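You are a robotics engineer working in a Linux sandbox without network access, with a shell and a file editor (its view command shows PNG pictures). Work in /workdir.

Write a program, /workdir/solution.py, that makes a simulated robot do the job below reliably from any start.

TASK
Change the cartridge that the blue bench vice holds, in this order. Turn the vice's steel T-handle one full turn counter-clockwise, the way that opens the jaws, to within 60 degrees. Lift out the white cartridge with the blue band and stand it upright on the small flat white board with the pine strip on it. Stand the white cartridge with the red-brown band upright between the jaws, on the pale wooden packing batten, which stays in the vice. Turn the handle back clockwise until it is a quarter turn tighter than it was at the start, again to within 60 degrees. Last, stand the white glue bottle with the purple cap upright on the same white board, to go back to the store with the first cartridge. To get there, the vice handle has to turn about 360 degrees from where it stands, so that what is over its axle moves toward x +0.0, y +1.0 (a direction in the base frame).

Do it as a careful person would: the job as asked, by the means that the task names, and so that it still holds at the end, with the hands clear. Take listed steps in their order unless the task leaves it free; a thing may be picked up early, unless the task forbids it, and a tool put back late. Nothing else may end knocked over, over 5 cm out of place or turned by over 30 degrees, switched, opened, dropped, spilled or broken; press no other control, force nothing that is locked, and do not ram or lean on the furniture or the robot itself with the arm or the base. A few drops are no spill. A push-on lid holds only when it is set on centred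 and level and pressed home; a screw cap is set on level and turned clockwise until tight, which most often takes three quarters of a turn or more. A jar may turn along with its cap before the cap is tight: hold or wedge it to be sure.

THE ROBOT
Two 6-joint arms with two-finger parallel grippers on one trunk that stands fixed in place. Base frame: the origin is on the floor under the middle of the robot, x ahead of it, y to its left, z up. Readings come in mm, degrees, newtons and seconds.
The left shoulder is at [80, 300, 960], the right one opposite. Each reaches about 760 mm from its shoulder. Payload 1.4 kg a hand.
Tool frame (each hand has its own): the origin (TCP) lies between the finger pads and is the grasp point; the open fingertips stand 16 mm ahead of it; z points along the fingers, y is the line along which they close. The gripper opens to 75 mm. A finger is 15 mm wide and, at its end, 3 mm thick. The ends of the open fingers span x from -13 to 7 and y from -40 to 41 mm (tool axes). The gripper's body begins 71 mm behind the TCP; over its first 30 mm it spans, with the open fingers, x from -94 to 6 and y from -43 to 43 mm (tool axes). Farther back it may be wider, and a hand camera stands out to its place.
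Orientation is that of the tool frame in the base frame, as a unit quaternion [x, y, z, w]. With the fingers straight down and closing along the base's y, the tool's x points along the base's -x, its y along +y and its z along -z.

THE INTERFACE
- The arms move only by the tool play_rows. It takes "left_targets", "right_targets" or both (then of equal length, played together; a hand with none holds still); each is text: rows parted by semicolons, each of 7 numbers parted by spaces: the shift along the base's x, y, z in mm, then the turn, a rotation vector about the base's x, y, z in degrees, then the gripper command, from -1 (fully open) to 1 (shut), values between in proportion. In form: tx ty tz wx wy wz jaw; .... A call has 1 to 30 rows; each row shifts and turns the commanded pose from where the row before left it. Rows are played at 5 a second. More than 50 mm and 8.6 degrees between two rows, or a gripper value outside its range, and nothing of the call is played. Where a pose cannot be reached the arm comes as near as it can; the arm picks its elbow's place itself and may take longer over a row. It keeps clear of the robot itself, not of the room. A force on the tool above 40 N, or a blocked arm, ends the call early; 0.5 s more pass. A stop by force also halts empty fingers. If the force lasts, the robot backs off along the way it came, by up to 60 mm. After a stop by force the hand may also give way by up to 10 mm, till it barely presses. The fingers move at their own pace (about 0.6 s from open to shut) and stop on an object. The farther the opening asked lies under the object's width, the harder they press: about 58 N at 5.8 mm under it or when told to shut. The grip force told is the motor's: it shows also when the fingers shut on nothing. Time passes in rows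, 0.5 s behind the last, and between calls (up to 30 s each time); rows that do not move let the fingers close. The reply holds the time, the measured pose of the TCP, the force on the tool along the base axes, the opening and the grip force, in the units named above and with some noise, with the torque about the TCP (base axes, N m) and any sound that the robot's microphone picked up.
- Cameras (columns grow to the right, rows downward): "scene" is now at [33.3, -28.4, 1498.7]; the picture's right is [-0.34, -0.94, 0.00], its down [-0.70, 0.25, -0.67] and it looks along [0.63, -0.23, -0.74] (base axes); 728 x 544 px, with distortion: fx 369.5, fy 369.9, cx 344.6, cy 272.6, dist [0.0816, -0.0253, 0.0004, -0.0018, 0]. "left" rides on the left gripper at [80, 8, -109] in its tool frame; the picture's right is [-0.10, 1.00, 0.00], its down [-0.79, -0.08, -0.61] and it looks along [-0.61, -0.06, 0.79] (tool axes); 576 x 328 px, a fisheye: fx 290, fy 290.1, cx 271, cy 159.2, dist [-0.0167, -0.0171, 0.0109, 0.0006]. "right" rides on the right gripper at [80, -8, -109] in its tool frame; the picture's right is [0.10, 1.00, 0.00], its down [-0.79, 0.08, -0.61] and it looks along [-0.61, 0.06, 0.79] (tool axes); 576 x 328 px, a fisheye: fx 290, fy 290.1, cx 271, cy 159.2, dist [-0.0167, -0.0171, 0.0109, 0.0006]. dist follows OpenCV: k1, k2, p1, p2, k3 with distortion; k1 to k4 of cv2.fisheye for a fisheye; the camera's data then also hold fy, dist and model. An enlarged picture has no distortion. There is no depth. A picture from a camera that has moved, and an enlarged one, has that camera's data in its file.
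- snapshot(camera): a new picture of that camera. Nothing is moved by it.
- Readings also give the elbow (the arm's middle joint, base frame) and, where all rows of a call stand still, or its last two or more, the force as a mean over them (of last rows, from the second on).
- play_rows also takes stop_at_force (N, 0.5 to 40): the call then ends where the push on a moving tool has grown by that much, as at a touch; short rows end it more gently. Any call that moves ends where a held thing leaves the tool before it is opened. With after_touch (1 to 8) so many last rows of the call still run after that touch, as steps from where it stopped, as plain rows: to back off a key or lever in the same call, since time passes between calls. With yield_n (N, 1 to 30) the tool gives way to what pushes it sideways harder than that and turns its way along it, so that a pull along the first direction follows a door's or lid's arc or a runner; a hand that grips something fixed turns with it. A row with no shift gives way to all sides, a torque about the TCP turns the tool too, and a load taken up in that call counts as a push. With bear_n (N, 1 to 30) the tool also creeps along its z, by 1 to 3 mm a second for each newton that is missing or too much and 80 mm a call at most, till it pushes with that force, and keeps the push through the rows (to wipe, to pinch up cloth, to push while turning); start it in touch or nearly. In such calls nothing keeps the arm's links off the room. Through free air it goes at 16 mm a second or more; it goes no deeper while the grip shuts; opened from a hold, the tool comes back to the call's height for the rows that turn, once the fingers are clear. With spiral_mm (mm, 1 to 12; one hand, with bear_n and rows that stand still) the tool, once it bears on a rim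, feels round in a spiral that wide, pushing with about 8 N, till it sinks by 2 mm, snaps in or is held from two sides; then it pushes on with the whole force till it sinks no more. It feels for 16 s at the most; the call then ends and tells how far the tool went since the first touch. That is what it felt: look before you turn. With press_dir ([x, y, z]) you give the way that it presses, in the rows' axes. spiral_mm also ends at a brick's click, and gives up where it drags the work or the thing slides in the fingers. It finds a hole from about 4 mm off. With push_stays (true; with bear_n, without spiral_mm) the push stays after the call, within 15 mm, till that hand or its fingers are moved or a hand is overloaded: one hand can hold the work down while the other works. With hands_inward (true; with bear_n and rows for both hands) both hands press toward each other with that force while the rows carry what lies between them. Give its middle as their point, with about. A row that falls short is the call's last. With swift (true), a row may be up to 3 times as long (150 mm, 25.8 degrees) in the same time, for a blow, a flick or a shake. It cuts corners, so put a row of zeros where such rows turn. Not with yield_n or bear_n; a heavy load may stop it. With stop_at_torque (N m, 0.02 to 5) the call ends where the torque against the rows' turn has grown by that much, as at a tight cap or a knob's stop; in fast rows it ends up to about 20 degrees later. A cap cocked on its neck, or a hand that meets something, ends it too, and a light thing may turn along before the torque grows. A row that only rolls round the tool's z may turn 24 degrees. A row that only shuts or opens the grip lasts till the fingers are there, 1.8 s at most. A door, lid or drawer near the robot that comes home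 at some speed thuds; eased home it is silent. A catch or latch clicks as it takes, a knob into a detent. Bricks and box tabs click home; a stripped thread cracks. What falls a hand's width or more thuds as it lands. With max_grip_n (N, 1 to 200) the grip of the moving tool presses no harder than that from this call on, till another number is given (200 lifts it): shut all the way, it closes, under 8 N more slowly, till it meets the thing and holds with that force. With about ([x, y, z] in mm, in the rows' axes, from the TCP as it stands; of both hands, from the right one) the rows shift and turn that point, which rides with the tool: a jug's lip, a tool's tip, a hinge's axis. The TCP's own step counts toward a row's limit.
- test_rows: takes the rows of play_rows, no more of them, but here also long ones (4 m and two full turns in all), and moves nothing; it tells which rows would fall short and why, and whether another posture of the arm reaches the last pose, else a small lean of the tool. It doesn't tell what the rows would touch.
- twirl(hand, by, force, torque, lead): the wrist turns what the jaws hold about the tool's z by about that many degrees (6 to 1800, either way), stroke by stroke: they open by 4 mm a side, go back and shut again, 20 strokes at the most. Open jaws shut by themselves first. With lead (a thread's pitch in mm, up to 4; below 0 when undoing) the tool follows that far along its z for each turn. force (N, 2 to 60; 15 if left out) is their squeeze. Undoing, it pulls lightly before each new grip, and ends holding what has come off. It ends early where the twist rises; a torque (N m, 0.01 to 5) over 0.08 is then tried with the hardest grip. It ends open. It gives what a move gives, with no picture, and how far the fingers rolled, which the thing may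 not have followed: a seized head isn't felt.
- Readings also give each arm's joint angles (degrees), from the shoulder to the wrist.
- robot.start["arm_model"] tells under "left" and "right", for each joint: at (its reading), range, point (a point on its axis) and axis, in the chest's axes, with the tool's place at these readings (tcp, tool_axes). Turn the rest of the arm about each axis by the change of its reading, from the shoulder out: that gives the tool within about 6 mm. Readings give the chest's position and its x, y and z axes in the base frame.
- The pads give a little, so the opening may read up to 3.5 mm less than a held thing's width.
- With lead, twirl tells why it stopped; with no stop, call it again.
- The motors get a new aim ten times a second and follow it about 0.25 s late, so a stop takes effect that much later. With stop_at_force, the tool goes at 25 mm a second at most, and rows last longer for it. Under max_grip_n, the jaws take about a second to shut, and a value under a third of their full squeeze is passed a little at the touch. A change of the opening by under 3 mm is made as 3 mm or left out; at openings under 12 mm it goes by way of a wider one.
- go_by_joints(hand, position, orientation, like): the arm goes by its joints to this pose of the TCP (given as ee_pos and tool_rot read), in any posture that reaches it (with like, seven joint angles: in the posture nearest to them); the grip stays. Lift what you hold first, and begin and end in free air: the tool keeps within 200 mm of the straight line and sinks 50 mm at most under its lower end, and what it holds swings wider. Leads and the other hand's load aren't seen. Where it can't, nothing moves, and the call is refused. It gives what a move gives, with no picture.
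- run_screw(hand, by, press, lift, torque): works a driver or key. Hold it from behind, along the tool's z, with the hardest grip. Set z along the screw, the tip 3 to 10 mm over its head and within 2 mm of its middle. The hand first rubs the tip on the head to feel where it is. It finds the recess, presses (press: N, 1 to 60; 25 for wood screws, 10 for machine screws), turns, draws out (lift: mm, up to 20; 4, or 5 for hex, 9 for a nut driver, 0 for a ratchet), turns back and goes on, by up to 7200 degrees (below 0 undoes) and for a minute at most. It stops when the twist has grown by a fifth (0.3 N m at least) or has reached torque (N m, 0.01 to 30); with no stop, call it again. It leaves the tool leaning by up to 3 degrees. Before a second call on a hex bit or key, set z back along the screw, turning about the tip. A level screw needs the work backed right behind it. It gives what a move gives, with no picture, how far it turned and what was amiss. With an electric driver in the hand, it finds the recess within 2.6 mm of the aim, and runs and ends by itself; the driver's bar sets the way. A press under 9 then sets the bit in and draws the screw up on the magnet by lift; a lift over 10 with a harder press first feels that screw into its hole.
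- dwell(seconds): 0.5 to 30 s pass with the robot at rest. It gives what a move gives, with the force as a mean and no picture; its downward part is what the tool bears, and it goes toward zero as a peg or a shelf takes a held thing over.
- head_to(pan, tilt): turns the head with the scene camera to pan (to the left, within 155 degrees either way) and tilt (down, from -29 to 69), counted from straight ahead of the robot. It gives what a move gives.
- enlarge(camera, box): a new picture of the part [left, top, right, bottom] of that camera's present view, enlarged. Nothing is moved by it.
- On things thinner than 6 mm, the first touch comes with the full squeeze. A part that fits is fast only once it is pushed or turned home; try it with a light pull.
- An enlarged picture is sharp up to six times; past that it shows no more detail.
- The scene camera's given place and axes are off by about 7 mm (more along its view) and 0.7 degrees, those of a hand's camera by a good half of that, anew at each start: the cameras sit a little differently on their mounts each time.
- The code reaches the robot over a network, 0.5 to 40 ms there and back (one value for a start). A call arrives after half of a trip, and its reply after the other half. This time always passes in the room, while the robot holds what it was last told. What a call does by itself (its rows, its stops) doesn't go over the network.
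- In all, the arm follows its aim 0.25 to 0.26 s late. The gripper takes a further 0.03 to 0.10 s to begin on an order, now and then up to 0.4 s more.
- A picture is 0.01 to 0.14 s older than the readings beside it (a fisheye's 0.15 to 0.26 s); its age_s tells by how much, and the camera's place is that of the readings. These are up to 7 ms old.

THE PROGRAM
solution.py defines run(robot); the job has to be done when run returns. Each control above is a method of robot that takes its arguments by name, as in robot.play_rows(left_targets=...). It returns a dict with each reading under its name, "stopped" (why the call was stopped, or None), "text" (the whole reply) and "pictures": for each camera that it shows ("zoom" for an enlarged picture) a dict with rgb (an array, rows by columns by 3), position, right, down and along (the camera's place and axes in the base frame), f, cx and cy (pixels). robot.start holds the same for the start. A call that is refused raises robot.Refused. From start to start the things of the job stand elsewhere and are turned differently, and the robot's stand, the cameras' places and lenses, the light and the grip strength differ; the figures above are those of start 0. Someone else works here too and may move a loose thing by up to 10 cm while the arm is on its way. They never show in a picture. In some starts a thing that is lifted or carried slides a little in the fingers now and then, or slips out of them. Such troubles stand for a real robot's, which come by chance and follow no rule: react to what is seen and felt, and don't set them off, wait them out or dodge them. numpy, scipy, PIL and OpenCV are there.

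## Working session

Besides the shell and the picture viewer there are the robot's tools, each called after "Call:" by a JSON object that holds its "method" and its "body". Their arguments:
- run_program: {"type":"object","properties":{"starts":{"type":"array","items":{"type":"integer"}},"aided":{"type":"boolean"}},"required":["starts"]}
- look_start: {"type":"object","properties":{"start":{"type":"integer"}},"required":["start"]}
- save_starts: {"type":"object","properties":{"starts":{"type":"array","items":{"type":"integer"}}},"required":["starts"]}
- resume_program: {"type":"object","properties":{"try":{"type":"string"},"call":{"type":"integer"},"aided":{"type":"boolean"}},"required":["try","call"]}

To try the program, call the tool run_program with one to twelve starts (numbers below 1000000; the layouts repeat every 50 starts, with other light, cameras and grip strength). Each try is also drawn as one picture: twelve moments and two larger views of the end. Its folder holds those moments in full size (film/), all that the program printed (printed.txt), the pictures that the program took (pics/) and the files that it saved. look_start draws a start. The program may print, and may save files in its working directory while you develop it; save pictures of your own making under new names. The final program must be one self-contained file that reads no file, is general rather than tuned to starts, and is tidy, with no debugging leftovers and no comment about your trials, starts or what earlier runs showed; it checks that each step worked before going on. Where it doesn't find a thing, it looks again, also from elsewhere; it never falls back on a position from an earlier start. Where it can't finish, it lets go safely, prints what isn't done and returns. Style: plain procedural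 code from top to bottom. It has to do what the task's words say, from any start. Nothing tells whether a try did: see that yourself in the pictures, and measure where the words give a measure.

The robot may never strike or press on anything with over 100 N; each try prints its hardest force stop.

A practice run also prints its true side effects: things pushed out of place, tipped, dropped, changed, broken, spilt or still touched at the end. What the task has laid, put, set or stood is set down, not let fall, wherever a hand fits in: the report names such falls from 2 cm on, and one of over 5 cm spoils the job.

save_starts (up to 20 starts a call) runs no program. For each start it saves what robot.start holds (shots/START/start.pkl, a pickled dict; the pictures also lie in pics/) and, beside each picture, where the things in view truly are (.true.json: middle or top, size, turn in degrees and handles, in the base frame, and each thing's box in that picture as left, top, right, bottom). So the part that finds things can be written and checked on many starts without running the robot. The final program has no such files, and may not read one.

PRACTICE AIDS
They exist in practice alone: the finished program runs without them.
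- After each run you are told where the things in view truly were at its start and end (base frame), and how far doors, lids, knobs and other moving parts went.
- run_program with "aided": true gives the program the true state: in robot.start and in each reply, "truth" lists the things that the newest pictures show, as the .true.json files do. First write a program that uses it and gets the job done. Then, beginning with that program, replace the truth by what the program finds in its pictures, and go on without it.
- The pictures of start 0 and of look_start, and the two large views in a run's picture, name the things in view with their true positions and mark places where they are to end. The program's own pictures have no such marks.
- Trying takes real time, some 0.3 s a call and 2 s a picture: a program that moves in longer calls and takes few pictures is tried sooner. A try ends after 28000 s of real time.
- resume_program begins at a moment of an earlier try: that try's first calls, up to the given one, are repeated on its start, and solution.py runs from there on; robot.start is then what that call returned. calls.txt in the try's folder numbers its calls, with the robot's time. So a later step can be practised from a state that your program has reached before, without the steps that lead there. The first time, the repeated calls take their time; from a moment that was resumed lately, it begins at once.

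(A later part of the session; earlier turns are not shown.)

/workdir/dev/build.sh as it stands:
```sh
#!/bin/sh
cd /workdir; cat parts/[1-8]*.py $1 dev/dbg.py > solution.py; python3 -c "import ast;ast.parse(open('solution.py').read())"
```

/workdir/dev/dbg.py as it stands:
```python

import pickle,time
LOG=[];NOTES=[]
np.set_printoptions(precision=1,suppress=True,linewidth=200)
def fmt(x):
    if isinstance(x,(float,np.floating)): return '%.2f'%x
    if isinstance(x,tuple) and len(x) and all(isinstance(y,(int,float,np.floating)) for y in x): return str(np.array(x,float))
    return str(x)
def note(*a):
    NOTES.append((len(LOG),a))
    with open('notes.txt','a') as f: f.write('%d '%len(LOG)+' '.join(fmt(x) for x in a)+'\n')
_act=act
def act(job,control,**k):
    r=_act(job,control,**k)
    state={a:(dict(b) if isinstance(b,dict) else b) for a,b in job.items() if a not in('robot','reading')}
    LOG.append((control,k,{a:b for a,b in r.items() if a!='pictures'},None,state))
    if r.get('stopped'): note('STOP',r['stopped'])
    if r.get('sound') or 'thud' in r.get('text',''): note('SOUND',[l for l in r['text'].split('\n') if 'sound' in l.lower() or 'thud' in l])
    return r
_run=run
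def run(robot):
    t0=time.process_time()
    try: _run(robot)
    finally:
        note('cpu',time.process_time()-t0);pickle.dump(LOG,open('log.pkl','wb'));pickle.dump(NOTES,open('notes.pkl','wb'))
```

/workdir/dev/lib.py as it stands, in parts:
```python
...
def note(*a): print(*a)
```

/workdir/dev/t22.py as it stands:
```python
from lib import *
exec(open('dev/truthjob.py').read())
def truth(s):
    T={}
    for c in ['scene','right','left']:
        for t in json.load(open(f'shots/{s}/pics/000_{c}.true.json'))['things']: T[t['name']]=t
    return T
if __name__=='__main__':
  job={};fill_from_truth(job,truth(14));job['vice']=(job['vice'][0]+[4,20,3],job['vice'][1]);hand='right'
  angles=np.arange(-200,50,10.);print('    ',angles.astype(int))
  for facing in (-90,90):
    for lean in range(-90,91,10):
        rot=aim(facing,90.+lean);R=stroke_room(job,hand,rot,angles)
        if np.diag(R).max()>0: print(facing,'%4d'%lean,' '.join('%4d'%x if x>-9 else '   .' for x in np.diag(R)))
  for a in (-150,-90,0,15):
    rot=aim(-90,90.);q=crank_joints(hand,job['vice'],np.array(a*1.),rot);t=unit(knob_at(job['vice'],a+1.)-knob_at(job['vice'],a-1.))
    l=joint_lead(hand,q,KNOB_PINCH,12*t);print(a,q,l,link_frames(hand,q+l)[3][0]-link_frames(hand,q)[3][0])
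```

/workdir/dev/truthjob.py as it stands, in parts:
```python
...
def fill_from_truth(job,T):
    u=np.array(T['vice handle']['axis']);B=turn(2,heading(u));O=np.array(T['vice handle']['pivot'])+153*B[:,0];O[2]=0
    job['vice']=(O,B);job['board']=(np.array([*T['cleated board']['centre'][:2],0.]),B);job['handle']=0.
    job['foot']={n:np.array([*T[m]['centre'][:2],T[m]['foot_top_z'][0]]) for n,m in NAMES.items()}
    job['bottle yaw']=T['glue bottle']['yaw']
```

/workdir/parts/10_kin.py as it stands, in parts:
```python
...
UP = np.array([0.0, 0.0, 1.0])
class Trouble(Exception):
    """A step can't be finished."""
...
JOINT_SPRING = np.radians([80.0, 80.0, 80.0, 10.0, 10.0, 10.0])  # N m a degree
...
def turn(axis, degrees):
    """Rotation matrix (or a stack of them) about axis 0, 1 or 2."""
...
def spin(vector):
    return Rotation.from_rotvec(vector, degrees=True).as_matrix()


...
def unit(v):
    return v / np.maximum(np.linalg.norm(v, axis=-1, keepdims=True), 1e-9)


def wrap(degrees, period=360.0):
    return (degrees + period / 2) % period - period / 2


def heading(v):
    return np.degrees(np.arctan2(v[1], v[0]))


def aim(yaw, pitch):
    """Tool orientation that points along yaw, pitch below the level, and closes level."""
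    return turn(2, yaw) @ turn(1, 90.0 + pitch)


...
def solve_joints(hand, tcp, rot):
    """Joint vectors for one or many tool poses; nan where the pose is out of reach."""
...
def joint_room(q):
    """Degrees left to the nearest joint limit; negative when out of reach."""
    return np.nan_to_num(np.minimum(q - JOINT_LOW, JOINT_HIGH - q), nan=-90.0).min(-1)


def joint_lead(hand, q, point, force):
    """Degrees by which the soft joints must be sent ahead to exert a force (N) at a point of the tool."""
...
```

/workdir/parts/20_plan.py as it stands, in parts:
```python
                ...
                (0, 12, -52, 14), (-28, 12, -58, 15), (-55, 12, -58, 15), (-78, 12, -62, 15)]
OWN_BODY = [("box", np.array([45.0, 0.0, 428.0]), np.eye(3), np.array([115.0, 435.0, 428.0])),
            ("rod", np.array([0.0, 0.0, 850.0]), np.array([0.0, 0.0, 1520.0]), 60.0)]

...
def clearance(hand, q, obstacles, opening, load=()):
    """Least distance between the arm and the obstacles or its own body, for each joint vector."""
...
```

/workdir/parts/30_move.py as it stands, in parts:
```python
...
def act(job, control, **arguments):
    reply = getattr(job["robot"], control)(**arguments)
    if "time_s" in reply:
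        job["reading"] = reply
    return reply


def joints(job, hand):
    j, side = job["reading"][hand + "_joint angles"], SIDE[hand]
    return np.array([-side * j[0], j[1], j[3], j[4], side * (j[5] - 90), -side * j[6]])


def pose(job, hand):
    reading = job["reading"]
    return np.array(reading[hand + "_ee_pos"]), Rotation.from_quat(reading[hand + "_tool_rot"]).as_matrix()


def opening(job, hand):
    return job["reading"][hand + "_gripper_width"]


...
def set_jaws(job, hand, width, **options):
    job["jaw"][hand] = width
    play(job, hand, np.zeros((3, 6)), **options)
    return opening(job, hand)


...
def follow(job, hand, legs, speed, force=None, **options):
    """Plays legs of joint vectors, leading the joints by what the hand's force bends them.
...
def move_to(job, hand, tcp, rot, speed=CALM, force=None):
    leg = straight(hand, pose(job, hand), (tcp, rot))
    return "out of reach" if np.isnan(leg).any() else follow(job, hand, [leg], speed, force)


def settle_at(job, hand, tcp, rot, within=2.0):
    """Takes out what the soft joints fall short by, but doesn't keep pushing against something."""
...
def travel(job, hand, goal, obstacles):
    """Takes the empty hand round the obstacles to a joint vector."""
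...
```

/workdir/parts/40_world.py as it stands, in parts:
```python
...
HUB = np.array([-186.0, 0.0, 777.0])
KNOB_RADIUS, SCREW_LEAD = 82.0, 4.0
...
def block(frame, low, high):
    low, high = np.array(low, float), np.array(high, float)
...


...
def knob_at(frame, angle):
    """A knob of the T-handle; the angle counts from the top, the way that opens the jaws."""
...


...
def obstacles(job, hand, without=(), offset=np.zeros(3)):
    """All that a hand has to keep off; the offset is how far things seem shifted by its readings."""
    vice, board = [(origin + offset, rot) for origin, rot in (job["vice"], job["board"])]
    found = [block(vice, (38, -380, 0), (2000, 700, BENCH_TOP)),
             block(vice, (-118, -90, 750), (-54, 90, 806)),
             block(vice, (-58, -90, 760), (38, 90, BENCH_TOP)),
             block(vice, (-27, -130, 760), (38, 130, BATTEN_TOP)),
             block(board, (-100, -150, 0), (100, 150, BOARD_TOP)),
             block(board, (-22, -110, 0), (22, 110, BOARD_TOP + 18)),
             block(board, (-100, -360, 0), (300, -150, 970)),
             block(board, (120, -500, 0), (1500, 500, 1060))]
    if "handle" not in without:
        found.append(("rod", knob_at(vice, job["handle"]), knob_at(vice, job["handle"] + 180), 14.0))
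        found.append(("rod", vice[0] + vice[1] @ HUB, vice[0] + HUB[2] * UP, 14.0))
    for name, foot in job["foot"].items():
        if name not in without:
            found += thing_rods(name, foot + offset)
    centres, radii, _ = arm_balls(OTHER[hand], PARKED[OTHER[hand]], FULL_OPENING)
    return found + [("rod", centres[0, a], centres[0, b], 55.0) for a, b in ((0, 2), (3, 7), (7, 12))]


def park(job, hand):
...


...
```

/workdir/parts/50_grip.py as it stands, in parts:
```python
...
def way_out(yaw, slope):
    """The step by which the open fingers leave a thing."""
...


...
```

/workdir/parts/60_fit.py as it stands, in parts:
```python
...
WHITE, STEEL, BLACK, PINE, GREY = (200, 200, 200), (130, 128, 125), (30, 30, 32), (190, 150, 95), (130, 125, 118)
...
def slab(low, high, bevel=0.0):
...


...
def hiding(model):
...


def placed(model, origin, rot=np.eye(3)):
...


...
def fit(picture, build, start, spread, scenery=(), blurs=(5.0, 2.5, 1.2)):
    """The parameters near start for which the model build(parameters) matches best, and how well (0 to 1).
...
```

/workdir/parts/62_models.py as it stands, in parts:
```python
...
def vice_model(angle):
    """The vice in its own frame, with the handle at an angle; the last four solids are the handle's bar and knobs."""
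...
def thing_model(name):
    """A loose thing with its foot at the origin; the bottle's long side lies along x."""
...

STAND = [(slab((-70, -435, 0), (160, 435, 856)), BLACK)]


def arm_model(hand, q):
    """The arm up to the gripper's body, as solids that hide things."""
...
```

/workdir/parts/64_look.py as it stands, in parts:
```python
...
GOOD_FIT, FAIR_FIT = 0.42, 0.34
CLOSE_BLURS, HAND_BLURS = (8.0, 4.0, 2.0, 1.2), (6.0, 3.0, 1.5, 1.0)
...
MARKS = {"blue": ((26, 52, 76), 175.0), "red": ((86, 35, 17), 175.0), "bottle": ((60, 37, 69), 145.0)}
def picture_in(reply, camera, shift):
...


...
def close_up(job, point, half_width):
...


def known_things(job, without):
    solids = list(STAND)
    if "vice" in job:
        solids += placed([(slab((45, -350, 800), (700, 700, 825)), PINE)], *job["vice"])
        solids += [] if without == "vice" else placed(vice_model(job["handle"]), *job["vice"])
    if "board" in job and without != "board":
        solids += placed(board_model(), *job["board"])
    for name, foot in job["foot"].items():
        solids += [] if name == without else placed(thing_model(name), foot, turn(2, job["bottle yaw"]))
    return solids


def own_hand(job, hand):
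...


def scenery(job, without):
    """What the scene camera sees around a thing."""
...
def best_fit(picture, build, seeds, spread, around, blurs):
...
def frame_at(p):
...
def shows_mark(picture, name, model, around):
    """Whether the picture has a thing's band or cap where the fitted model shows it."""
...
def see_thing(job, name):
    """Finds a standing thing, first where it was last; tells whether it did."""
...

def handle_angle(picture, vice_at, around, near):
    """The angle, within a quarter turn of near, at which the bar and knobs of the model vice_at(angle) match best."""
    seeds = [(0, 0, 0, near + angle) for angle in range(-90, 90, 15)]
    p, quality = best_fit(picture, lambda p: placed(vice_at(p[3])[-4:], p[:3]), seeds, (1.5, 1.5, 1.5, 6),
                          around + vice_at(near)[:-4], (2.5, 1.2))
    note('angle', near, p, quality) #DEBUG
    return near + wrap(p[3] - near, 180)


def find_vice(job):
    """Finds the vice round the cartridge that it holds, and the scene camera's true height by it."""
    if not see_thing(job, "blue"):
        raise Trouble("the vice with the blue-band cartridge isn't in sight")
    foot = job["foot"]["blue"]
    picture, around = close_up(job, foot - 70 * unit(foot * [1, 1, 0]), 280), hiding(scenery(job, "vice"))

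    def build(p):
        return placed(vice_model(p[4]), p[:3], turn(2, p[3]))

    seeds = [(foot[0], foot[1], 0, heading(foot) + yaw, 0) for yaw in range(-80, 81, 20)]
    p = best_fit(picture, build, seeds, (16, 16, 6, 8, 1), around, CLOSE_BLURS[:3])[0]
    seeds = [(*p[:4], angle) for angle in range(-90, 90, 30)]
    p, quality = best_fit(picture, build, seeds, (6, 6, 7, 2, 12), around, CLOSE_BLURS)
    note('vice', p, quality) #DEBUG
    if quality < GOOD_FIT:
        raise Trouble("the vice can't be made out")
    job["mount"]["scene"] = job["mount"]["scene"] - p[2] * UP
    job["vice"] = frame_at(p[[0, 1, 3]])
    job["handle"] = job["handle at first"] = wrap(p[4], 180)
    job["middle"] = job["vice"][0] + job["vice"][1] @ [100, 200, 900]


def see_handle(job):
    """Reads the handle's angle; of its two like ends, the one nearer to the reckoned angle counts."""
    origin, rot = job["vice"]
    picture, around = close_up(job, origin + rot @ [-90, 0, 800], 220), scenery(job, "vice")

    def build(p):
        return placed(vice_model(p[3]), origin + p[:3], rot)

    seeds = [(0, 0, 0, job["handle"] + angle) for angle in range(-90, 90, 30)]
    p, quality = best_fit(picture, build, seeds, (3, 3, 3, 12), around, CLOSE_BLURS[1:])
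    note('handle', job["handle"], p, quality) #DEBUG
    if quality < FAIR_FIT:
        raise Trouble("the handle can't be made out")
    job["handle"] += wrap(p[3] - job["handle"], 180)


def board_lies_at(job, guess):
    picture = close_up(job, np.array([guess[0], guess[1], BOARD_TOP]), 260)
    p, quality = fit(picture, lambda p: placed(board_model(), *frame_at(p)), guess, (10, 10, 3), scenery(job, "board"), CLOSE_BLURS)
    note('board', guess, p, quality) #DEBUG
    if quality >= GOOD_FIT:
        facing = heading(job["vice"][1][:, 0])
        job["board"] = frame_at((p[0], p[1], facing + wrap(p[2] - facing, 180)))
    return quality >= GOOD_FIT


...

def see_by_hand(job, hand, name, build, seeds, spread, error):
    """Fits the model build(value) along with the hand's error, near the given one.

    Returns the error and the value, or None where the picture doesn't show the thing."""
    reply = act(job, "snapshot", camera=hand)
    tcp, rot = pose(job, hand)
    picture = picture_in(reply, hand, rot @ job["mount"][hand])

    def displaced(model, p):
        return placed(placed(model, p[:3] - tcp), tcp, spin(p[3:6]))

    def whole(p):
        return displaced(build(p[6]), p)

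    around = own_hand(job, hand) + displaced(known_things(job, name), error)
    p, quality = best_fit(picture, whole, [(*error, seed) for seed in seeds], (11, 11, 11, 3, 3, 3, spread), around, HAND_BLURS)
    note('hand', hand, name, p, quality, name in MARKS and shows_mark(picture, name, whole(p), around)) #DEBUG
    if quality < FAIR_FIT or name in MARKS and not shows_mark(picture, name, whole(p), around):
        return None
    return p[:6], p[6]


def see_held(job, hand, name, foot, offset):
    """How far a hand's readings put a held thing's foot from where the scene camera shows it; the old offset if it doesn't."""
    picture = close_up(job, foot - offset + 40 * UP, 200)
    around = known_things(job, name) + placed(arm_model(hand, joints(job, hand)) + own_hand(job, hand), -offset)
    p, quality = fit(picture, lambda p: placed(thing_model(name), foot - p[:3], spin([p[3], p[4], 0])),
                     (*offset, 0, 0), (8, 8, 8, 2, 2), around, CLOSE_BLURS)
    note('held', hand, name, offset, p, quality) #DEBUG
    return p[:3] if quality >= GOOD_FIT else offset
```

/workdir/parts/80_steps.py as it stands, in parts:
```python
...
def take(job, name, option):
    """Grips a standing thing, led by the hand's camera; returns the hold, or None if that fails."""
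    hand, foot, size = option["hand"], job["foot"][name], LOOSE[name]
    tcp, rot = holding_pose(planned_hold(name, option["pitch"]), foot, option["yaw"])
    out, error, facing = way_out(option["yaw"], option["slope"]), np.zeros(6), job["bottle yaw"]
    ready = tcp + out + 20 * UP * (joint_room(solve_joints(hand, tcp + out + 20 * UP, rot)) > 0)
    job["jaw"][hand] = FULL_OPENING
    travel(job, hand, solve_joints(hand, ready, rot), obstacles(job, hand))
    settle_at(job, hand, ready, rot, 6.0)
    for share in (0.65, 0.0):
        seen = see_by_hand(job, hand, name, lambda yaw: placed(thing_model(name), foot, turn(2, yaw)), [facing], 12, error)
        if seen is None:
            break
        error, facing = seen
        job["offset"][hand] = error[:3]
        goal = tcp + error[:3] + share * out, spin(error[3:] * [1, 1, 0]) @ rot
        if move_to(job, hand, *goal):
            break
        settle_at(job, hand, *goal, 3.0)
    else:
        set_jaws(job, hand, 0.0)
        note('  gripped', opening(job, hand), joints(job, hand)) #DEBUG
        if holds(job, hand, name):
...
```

View /workdir/v/a.png

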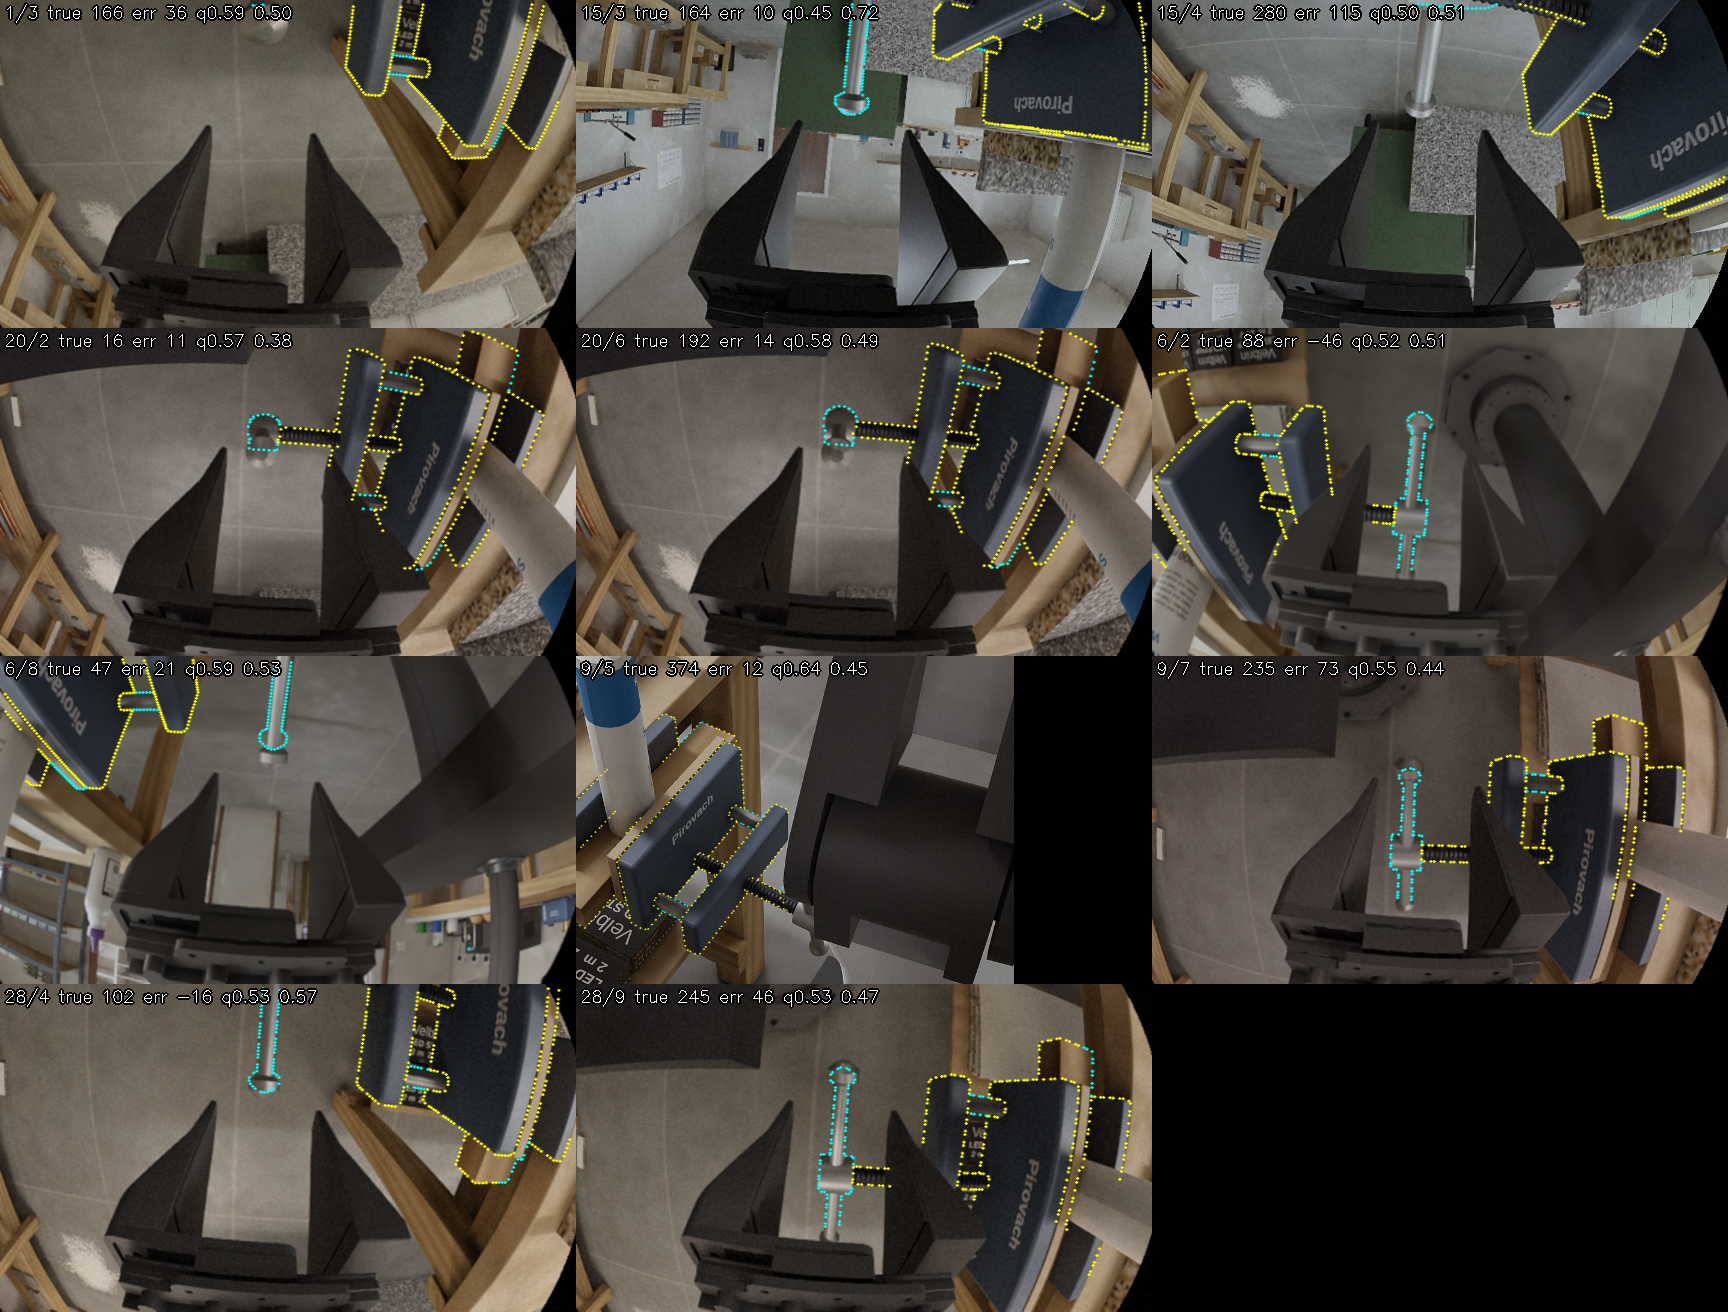

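```bash
cd /workdir; cat > parts/70_handle.py <<'E'

# ---------------------------------------------------------------- the handle
# The fingers pinch one knob from both sides of the bar's plane, so that it turns in them like a crank pin.

KNOB_PINCH = np.array([-7.0, 0.0, -4.0])
KNOB_OPENING, KNOB_BACK_OFF = 50.0, 65.0
ANGLE_STEP, MOST_CRANK_FORCE = 5.0, 24.0
AXIAL_PUSHES = (0.0, 3.0, 6.0)  # N along the screw, to send the soft joints past the robot's own stand


def crank_joints(hand, frame, angles, rot, back_off=0.0):
    return solve_joints(hand, knob_at(frame, angles) - rot @ (KNOB_PINCH + back_off * UP), rot)


def crank_force(frame, angles, force, axial):
    return force * unit(knob_at(frame, angles + 1) - knob_at(frame, angles - 1)) + axial * frame[1][:, 0]


def sent_room(hand, q, force):
    """Room from the robot's own body and the joints' ends in the pose to which the arm is sent to exert a force."""
    led = q + joint_lead(hand, q, KNOB_PINCH, force)
    return np.minimum(clearance(hand, led, [], 22.0), 25 + 2.5 * joint_room(led))


def stroke_room(job, hand, rot, angles):
    """Least room that the hand has on a stroke from each of the knob angles to each later one."""
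    offset, force = job["handle error"][hand][:3], np.sign(angles[1] - angles[0]) * (job["crank force"] + 3)
    vice = (job["vice"][0] + offset, job["vice"][1])
    hub, screw = vice[0] + vice[1] @ HUB, vice[1][:, 0]
    blockers = obstacles(job, hand, ("handle",), offset) + [("rod", hub - 4 * screw, hub + 4 * screw, 17.0),
                                                            ("rod", hub, hub + 100 * screw, 8.0),
                                                            ("rod", hub, knob_at(vice, angles + 180)[:, None], 10.0)]
    q, away = crank_joints(hand, vice, angles, rot), crank_joints(hand, vice, angles, rot, KNOB_BACK_OFF)
    sent = np.max([sent_room(hand, q, crank_force(vice, angles, force, axial)) for axial in AXIAL_PUSHES], 0)
    turning = np.min([clearance(hand, q, blockers, 22.0), 2.5 * joint_room(q), sent + 4], 0)
    leaving = np.min([clearance(hand, q, blockers, KNOB_OPENING) + 4, clearance(hand, away, blockers, KNOB_OPENING),
                      4 * joint_room(away) + 6], 0)
    later = np.triu(np.ones((len(angles), len(angles)), bool))
    return np.minimum(np.minimum.accumulate(np.where(later, turning, np.inf), 1), np.minimum.outer(leaving, leaving))


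def plan_stroke(job, remaining, shunned):
    """Hand, lean, orientation, start and end angle of the first of the roomiest strokes that make up the remaining turn.

    Shunned are hands and leans that have just failed."""
    sign, half_turn = np.sign(remaining), int(180 / ANGLE_STEP)
    count = max(int(round(abs(remaining) / ANGLE_STEP)), 1)
    first = sign * (sign * job["handle"] % ANGLE_STEP - 180)
    angles = first + sign * np.arange(0, 360, ANGLE_STEP)
    phase = int(round(sign * (job["handle"] - first) / ANGLE_STEP))
    stances = [(hand, lean, aim(heading(job["vice"][1][:, 0]) + facing, 90.0 + lean))
               for hand in SIDE for facing in (-90, 90) for lean in range(-72, 73, 8)]
    stances = [stance for stance in stances if joint_room(crank_joints(stance[0], job["vice"], angles, stance[2])).max() > 4]
    rooms = np.array([stroke_room(job, hand, rot, angles) for hand, _, rot in stances]).reshape(-1, len(angles), len(angles))
    costs = np.where(rooms > -2, 60 + 0.6 * np.maximum(28 - rooms, 0) ** 2, np.inf)
    costs += np.reshape([0.4 * abs(lean) + 100 * ((hand, lean) in shunned) for hand, lean, _ in stances], (-1, 1, 1))
    cheapest = costs.min(0, initial=np.inf)
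    to_go, best = np.zeros(count + 1), None
    for done in range(count - 1, -1, -1):
        to_go[done], best = min((cheapest[a, b] + to_go[done + b - a], (a, b))
                                for a in range((phase + done) % half_turn, len(angles), half_turn)
                                for b in range(a + 1, min(len(angles), a + count - done + 1)))
    if np.isinf(to_go[0]):
        raise Trouble("no hand can follow the handle round")
    return *stances[costs[:, best[0], best[1]].argmin()], angles[best[0]], angles[best[1]]


def crank(job, hand, start, end):
    """Carries the pinched knob round from one angle toward another, with as much force as that takes."""
    sign = np.sign(end - start)
    tcp, rot = pose(job, hand)
    frame = (job["vice"][0] + tcp + rot @ KNOB_PINCH - knob_at(job["vice"], start), job["vice"][1])

    def send(begin, goal, force):
        leg = crank_joints(hand, frame, np.linspace(begin, goal, 8), rot)
        forces = [crank_force(frame, goal, sign * force, axial) for axial in AXIAL_PUSHES]
        roomy = max(forces, key=lambda pushed: min(sent_room(hand, leg[-1], pushed)[0], 18))
        return "out of reach" if np.isnan(leg).any() else follow(job, hand, [leg], (14.0, 3.0), roomy)

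    job["push"][hand] = (KNOB_PINCH, np.zeros(3))
    sent, now, force, enough, stalls, stopped = start, start, 0.8 * job["crank force"], [], 0, None
    while sign * (end - now) > 4 and stalls < 2 and not stopped:
        goal = now + sign * min(24.0 if enough else 12.0, abs(end - now))
        stopped = send(sent, goal, force)
        if opening(job, hand) < 8:
            stopped = "the knob has slipped out"
            break
        tcp, held = pose(job, hand)
        arm = (tcp + held @ KNOB_PINCH - frame[0]) @ frame[1] - HUB
        reached = goal + wrap(np.degrees(np.arctan2(arm[1], arm[2])) - goal)
        most = min(np.median(enough) + 14, MOST_CRANK_FORCE) if enough else MOST_CRANK_FORCE
        if sign * (reached - now) > 8:
            enough.append(force)
        stalls = stalls + 1 if sign * (reached - now) < 3 and force >= most else 0
        lead = joint_lead(hand, joints(job, hand), KNOB_PINCH, crank_force(frame, goal, 1.0, 0.0))
        mm_per_newton = 1000 * np.radians(lead) @ (lead * JOINT_SPRING)
        force = np.clip(force + 0.8 * sign * np.radians(goal - reached) * KNOB_RADIUS / mm_per_newton, 0, most)
        job["handle"] += reached - now
        sent, now = goal, reached
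        note('   crank',round(goal),round(reached,1),'f',round(force,1),'r',round(np.hypot(arm[1],arm[2]),1),'u',round(arm[0],1),job["push"][hand][1]@frame[1][:,0]) #DEBUG
    if stopped:
        job["push"][hand] = (KNOB_PINCH, np.zeros(3))
    else:
        send(sent, now, 0.0)
    job["crank force"] = np.median(enough) if enough else job["crank force"]
    return not stopped and not stalls


def pinch_pose(job, angle, rot, error, back_off):
    """The pose by a hand's readings in which it pinches a knob, or stands back from that."""
    knob = knob_at(job["vice"], angle) - SCREW_LEAD * job["handle"] / 360 * job["vice"][1][:, 0]
    rot = spin(error[3:]) @ rot
    return knob + error[:3] - rot @ (KNOB_PINCH + back_off * UP), rot


def stroke(job, hand, rot, start, end):
    """Pinches the knob at one angle and cranks it to another; tells whether that went smoothly."""
    error, thought, smooth = job["handle error"][hand], job["handle"], False
    job["jaw"][hand], job["offset"][hand] = KNOB_OPENING, error[:3]
    ready = pinch_pose(job, start, rot, error, KNOB_BACK_OFF)
    if joint_room(solve_joints(hand, *ready)) < 0:
        ready = pinch_pose(job, start, rot, error * [1, 1, 1, 0, 0, 0], KNOB_BACK_OFF)
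    travel(job, hand, solve_joints(hand, *ready), obstacles(job, hand, offset=error[:3]))
    settle_at(job, hand, *ready, 5.0)
    seen = see_by_hand(job, hand, "vice", lambda angle: placed(vice_model(thought + angle), *job["vice"]), error, 1.0)
    if seen is None:
        return False
    error, correction = seen[0], np.clip(seen[1], -8, 8)
    job["handle error"][hand], job["offset"][hand] = error, error[:3]
    job["handle"], start = thought + correction, start + correction
    move_to(job, hand, *pinch_pose(job, start, rot, error, 0.7 * KNOB_BACK_OFF))
    if not move_to(job, hand, *pinch_pose(job, start, rot, error, 0.0)):
        settle_at(job, hand, *pinch_pose(job, start, rot, error, 0.0), 3.0)
        if 14 < set_jaws(job, hand, 0.0) < 24:
            note('  pinched', opening(job, hand), joints(job, hand)) #DEBUG
            smooth = crank(job, hand, start, end + correction * (abs(end - start) < 15))
        set_jaws(job, hand, KNOB_OPENING)
    tcp, rot = pose(job, hand)
    move_to(job, hand, tcp - KNOB_BACK_OFF * rot[:, 2], rot, force=np.zeros(3))
    return smooth


def turn_handle(job, by):
    """Turns the handle till it is seen at an angle from its start, counted the way that opens the jaws."""
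    target, busy, shunned = job["handle at first"] + by, None, []
    for _ in range(40):
        before = job["handle"]
        there = abs(target - before) < (20 if len(shunned) < 2 else 45)
        if there and busy is None:
            return
        if len(shunned) > 4:
            break
        if not there:
            hand, lean, rot, start, end = plan_stroke(job, target - before, shunned)
            if busy not in (None, hand):
                park(job, busy)
            busy = hand
            note('stroke', hand, lean, start, end, before) #DEBUG
            if stroke(job, hand, rot, start, end):
                shunned = []
                continue
        park(job, busy)
        busy = None
        see_handle(job)
        if not there:
            shunned = shunned + [(hand, lean)] if abs(job["handle"] - before) < 15 else []
    raise Trouble("the handle doesn't get to its angle")
E
python3 - <<'E'
p='/workdir/parts/64_look.py';s=open(p).read()
a=s.index('def handle_angle');b=s.index('def board_lies_at')
s=s[:a]+'''def find_vice(job):
    """Finds the vice round the cartridge that it holds, and the scene camera's true height by it."""
    if not see_thing(job, "blue"):
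        raise Trouble("the vice with the blue-band cartridge isn't in sight")
    foot = job["foot"]["blue"]
    picture, around = close_up(job, foot - 70 * unit(foot * [1, 1, 0]), 280), hiding(scenery(job, "vice"))

    def build(p):
        return placed(vice_model(0.0)[:-4], p[:3], turn(2, p[3]))

    seeds = [(foot[0], foot[1], 0, heading(foot) + yaw) for yaw in range(-80, 81, 20)]
    p = best_fit(picture, build, seeds, (16, 16, 7, 8), around, CLOSE_BLURS[:3])[0]
    p, quality = fit(picture, build, p, (6, 6, 7, 2), around, CLOSE_BLURS)
    note('vice', p, quality) #DEBUG
    if quality < GOOD_FIT:
        raise Trouble("the vice can't be made out")
    job["mount"]["scene"] = job["mount"]["scene"] - p[2] * UP
    job["vice"], job["handle"] = frame_at(p[[0, 1, 3]]), 0.0
    job["middle"] = job["vice"][0] + job["vice"][1] @ [100, 200, 900]
    see_handle(job)
    job["handle at first"] = job["handle"]


def see_handle(job):
    """Reads the handle's angle; of its two like ends, the one nearer to the reckoned angle counts."""
    (origin, rot), near = job["vice"], job["handle"]
    picture, around = close_up(job, origin + rot @ [-110, 0, 790], 200), scenery(job, "vice")
    body = placed(vice_model(near)[:-4], origin, rot)
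    shift = fit(picture, lambda p: placed(body, p), (0, 0, 0), (3, 3, 3), around, CLOSE_BLURS[1:])[0]
    seeds = [(*shift, near + angle) for angle in range(-90, 90, 15)]
    p, quality = best_fit(picture, lambda p: placed(vice_model(p[3])[-4:], origin + p[:3], rot), seeds, (1.5, 1.5, 1.5, 6),
                          around + placed(body, shift), (2.5, 1.2))
    note('handle', near, p, quality) #DEBUG
    if quality > FAIR_FIT:
        job["handle"] += wrap(p[3] - near, 180)


'''+s[b:]
a=s.index('def see_by_hand');b=s.index('def see_held')
s=s[:a]+'''def see_by_hand(job, hand, name, build, error, doubt):
    """Fits the model build(angle) for a small angle along with the hand's error, as far from the given one as doubt allows.

    Returns the error and the angle, or None where the picture doesn't show the thing."""
    reply = act(job, "snapshot", camera=hand)
    tcp, rot = pose(job, hand)
    picture = picture_in(reply, hand, rot @ job["mount"][hand])

    def displaced(model, p):
        return placed(placed(model, p[:3] - tcp), tcp, spin(p[3:6]))

    def whole(p):
        return displaced(build(p[6]), p)

    around = own_hand(job, hand) + displaced(known_things(job, name), error)
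    p, quality = fit(picture, whole, (*error, 0), (*doubt * np.repeat([11, 3], 3), 5), around, HAND_BLURS)
    note('hand', hand, name, p, quality, name in MARKS and shows_mark(picture, name, whole(p), around)) #DEBUG
    if quality < FAIR_FIT or name in MARKS and not shows_mark(picture, name, whole(p), around):
        return None
    return p[:6], p[6]


'''+s[b:]
open(p,'w').write(s)
p='/workdir/parts/80_steps.py';s=open(p).read()
s=s.replace('''    out, error, facing = way_out(option["yaw"], option["slope"]), np.zeros(6), job["bottle yaw"]
''','''    out, error = way_out(option["yaw"], option["slope"]), np.zeros(6)
''')
s=s.replace('''    for share in (0.65, 0.0):
        seen = see_by_hand(job, hand, name, lambda yaw: placed(thing_model(name), foot, turn(2, yaw)), [facing], 12, error)
        if seen is None:
            break
        error, facing = seen
''','''    for doubt, share in ((1.0, 0.7), (0.4, 0.0)):
        seen = see_by_hand(job, hand, name, lambda angle: placed(thing_model(name), foot, turn(2, job["bottle yaw"] + angle)),
                           error, doubt)
        if seen is None:
            break
        error = seen[0]
''')
open(p,'w').write(s)
p='/workdir/parts/40_world.py';s=open(p).read()
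s=s.replace('''    found = [block(vice, (38''','''    found = [block((offset, np.eye(3)), *STAND),
             block(vice, (38''')
open(p,'w').write(s)
p='/workdir/parts/20_plan.py';s=open(p).read()
s=s.replace('''OWN_BODY = [("box", np.array([45.0, 0.0, 428.0]), np.eye(3), np.array([115.0, 435.0, 428.0])),
''','''STAND = np.array([[-70.0, -435.0, 0.0], [160.0, 435.0, 856.0]])
OWN_BODY = [("box", STAND.mean(0), np.eye(3), (STAND[1] - STAND[0]) / 2),
''')
open(p,'w').write(s)
p='/workdir/parts/62_models.py';s=open(p).read()
s=s.replace('''STAND = [(slab((-70, -435, 0), (160, 435, 856)), BLACK)]


''','')
open(p,'w').write(s)
p='/workdir/parts/64_look.py';s=open(p).read()
s=s.replace("solids = list(STAND)","solids = [(slab(*STAND), BLACK)]")
open(p,'w').write(s)
E
cat > dev/t7.py <<'E'
from t22 import *
import time
seen=set()
for s in eval(sys.argv[1]):
  job={};fill_from_truth(job,truth(s));key=tuple(job['vice'][0].round())
  if key in seen: continue
  seen.add(key)
  for off in eval(sys.argv[2]):
    job['handle']=0.;job['crank force']=8.;job['handle error']={h:np.r_[off,0,0,0] for h in SIDE};t0=time.time();out=f'{s:2d} {job["vice"][0][:2]} {off}'
    try:
      for target in (360,-90):
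        out+='\n     '
        while abs(target-job['handle'])>19:
            h,lean,rot,a,b=plan_stroke(job,target-job['handle'],[]);job['handle']+=b-a
            ang=np.linspace(a,b,int(abs(b-a)/5)+1);room=stroke_room(job,h,rot,ang)[0,-1]
            x=rot[:,0]@job['vice'][1]
            out+=f" {h[0]}{'+' if x[1]>0 else '-'}{lean} {a:.0f}..{b:.0f} ({room:.0f})"
    except Trouble as e: out+=str(e)
    print(out,'%.1f'%(time.time()-t0),flush=True)
E
(python3 dev/t7.py '[14]' '[(0,0,0),(3,23,3),(-15,15,0),(10,-20,0),(-15,0,-10)]' > /tmp/a.txt 2>&1 &) ; python3 dev/t7.py 'range(14)' '[(0,0,0),(-12,15,0)]'; cat /tmp/a.txt
```

```text
 0 [ 461. -460.] (0, 0, 0)
      r+0 0..90 (26) r+0 -90..90 (26) r+0 -90..0 (26)
      r+0 0..-90 (26) r+0 90..-90 (26) r+0 90..-90 (26) 9.6
 0 [ 461. -460.] (-12, 15, 0)
      r+0 0..90 (26) r+0 -90..90 (26) r+0 -90..0 (26)
      r+0 0..-90 (26) r+0 90..-90 (26) r+0 90..-90 (26) 7.9
 1 [ 411. -460.] (0, 0, 0)
      r+0 0..50 (24) r+16 -130..50 (21) r+16 -130..0 (21)
      r+16 0..-130 (21) r+16 50..-130 (21) r+0 50..-90 (24) 8.6
 1 [ 411. -460.] (-12, 15, 0)
      r+0 0..30 (17) r+32 -150..40 (13) r+24 -140..0 (20)
      r+24 0..-140 (20) r+32 40..-150 (13) r+0 30..-90 (17) 8.5
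 2 [ 686.2 -105.8] (0, 0, 0)
      r+-24 0..95 (26) r+-24 -85..95 (26) r+-24 -85..0 (26)
      r+-24 0..-85 (26) r+-24 95..-80 (26) r+-24 100..-90 (23) 6.4
 2 [ 686.2 -105.8] (-12, 15, 0)
      r+-16 0..90 (27) r+-16 -90..95 (24) r+-16 -85..0 (27)
      r+-16 0..-85 (27) r+-24 95..-85 (26) r+-16 95..-90 (24) 7.4
 3 [651.2 -69.8] (0, 0, 0)
      r+-8 0..90 (26) r+-8 -90..90 (26) r+-8 -90..0 (26)
      r+-8 0..-90 (26) r+-8 90..-90 (26) r+-8 90..-90 (26) 7.9
 3 [651.2 -69.8] (-12, 15, 0)
      r+-8 0..90 (26) r+-8 -90..90 (26) r+-8 -90..0 (26)
      r+-8 0..-90 (26) r+-8 90..-90 (26) r+-8 90..-90 (26) 8.5
 4 [616.2 -34.8] (0, 0, 0)
      r+0 0..90 (26) r+0 -90..90 (26) r+0 -90..0 (26)
      r+0 0..-90 (26) r+0 90..-90 (26) r+0 90..-90 (26) 9.9
 4 [616.2 -34.8] (-12, 15, 0)
      r+0 0..90 (26) r+0 -90..90 (26) r+0 -90..0 (26)
      r+0 0..-90 (26) r+0 90..-90 (26) r+0 90..-90 (26) 9.4
 6 [ 511. -210.] (0, 0, 0)
      r-0 0..90 (26) r-0 -90..90 (26) r+0 -90..0 (26)
      r+0 0..-90 (26) r-0 90..-90 (26) r-0 90..-90 (26) 11.8
 6 [ 511. -210.] (-12, 15, 0)
      r-0 0..90 (26) r-0 -90..90 (26) r-0 -90..0 (26)
      r-0 0..-90 (26) r-0 90..-90 (26) r-0 90..-90 (26) 11.2
 7 [ 361. -560.] (0, 0, 0)
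      r+16 0..65 (28) r+8 -115..85 (21) r+0 -95..0 (23)
      r+0 0..-95 (23) r+8 85..-95 (23) r+8 85..-90 (26) 5.2
 7 [ 361. -560.] (-12, 15, 0)
      r+24 0..40 (14) r+24 -140..70 (16) r+0 -110..0 (21)
      r+8 0..-120 (21) r+16 60..-130 (21) r+0 50..-90 (26) 5.1
 8 [ 411. -510.] (0, 0, 0)
      r+0 0..45 (27) r+24 -135..65 (21) r+8 -115..0 (21)
      r+8 0..-115 (21) r+24 65..-135 (21) r+0 45..-90 (26) 6.5
 8 [ 411. -510.] (-12, 15, 0)
      r+0 0..30 (23) r+32 -150..40 (17) r+24 -140..0 (20)
      r+24 0..-140 (20) r+32 40..-150 (17) r+0 30..-90 (23) 5.7
10 [ 461. -510.] (0, 0, 0)
      r+0 0..90 (26) r+0 -90..90 (26) r+0 -90..0 (26)
      r+0 0..-90 (26) r+0 90..-90 (26) r+0 90..-90 (26) 5.8
10 [ 461. -510.] (-12, 15, 0)
      r+0 0..90 (26) r+0 -90..90 (26) r+0 -90..0 (26)
      r+0 0..-90 (26) r+0 90..-90 (26) r+0 90..-90 (26) 6.7
13 [686.2 -34.8] (0, 0, 0)
      r+-24 0..95 (26) r+-24 -85..95 (26) r+-24 -85..0 (26)
      r+-24 0..-85 (26) r+-24 95..-80 (26) r+-24 100..-90 (23) 7.9
13 [686.2 -34.8] (-12, 15, 0)
      r+-24 0..95 (26) r+-24 -85..95 (26) r+-24 -85..0 (26)
      r+-24 0..-85 (26) r+-24 95..-80 (26) r+-24 100..-90 (23) 8.1
14 [ 361. -510.] (0, 0, 0)
      r+24 0..25 (9) r+32 -155..35 (9) r+24 -145..0 (15)
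      r+8 0..-120 (21) r+32 -120..-150 (17) r+32 30..-150 (16) r+0 30..-90 (22) 9.3
14 [ 361. -510.] (3, 23, 3)
      r+24 0..15 (14) r+40 -165..20 (3) r+40 -160..-135 (17) r+24 -135..0 (21)
      r+24 0..-135 (21) r+40 -135..-160 (17) r+40 20..-165 (3) r+0 15..-90 (19) 9.9
14 [ 361. -510.] (-15, 15, 0)
      r+32 0..15 (10) r+40 -165..20 (2) r+40 -160..-140 (17) r+24 -140..0 (19)
      r+24 0..-140 (20) r+40 -140..-160 (17) r+16 20..-135 (17) r+40 -135..-160 (16) r+0 20..-90 (20) 11.7
14 [ 361. -510.] (10, -20, 0)
      r+16 0..25 (20) r+32 -155..35 (9) r+24 -145..0 (15)
      r+24 0..-145 (15) r+32 35..-155 (10) r+0 25..-90 (26) 7.5
14 [ 361. -510.] (-15, 0, -10)
      r+32 0..15 (2) r+40 -165..35 (-1) r+24 -145..0 (12)
      r+0 0..-110 (21) r+32 -110..-150 (17) r+32 30..-150 (16) r+8 30..-90 (20) 8.7
```

```bash
cd /workdir; sh dev/build.sh
```

```text
(no output)
```

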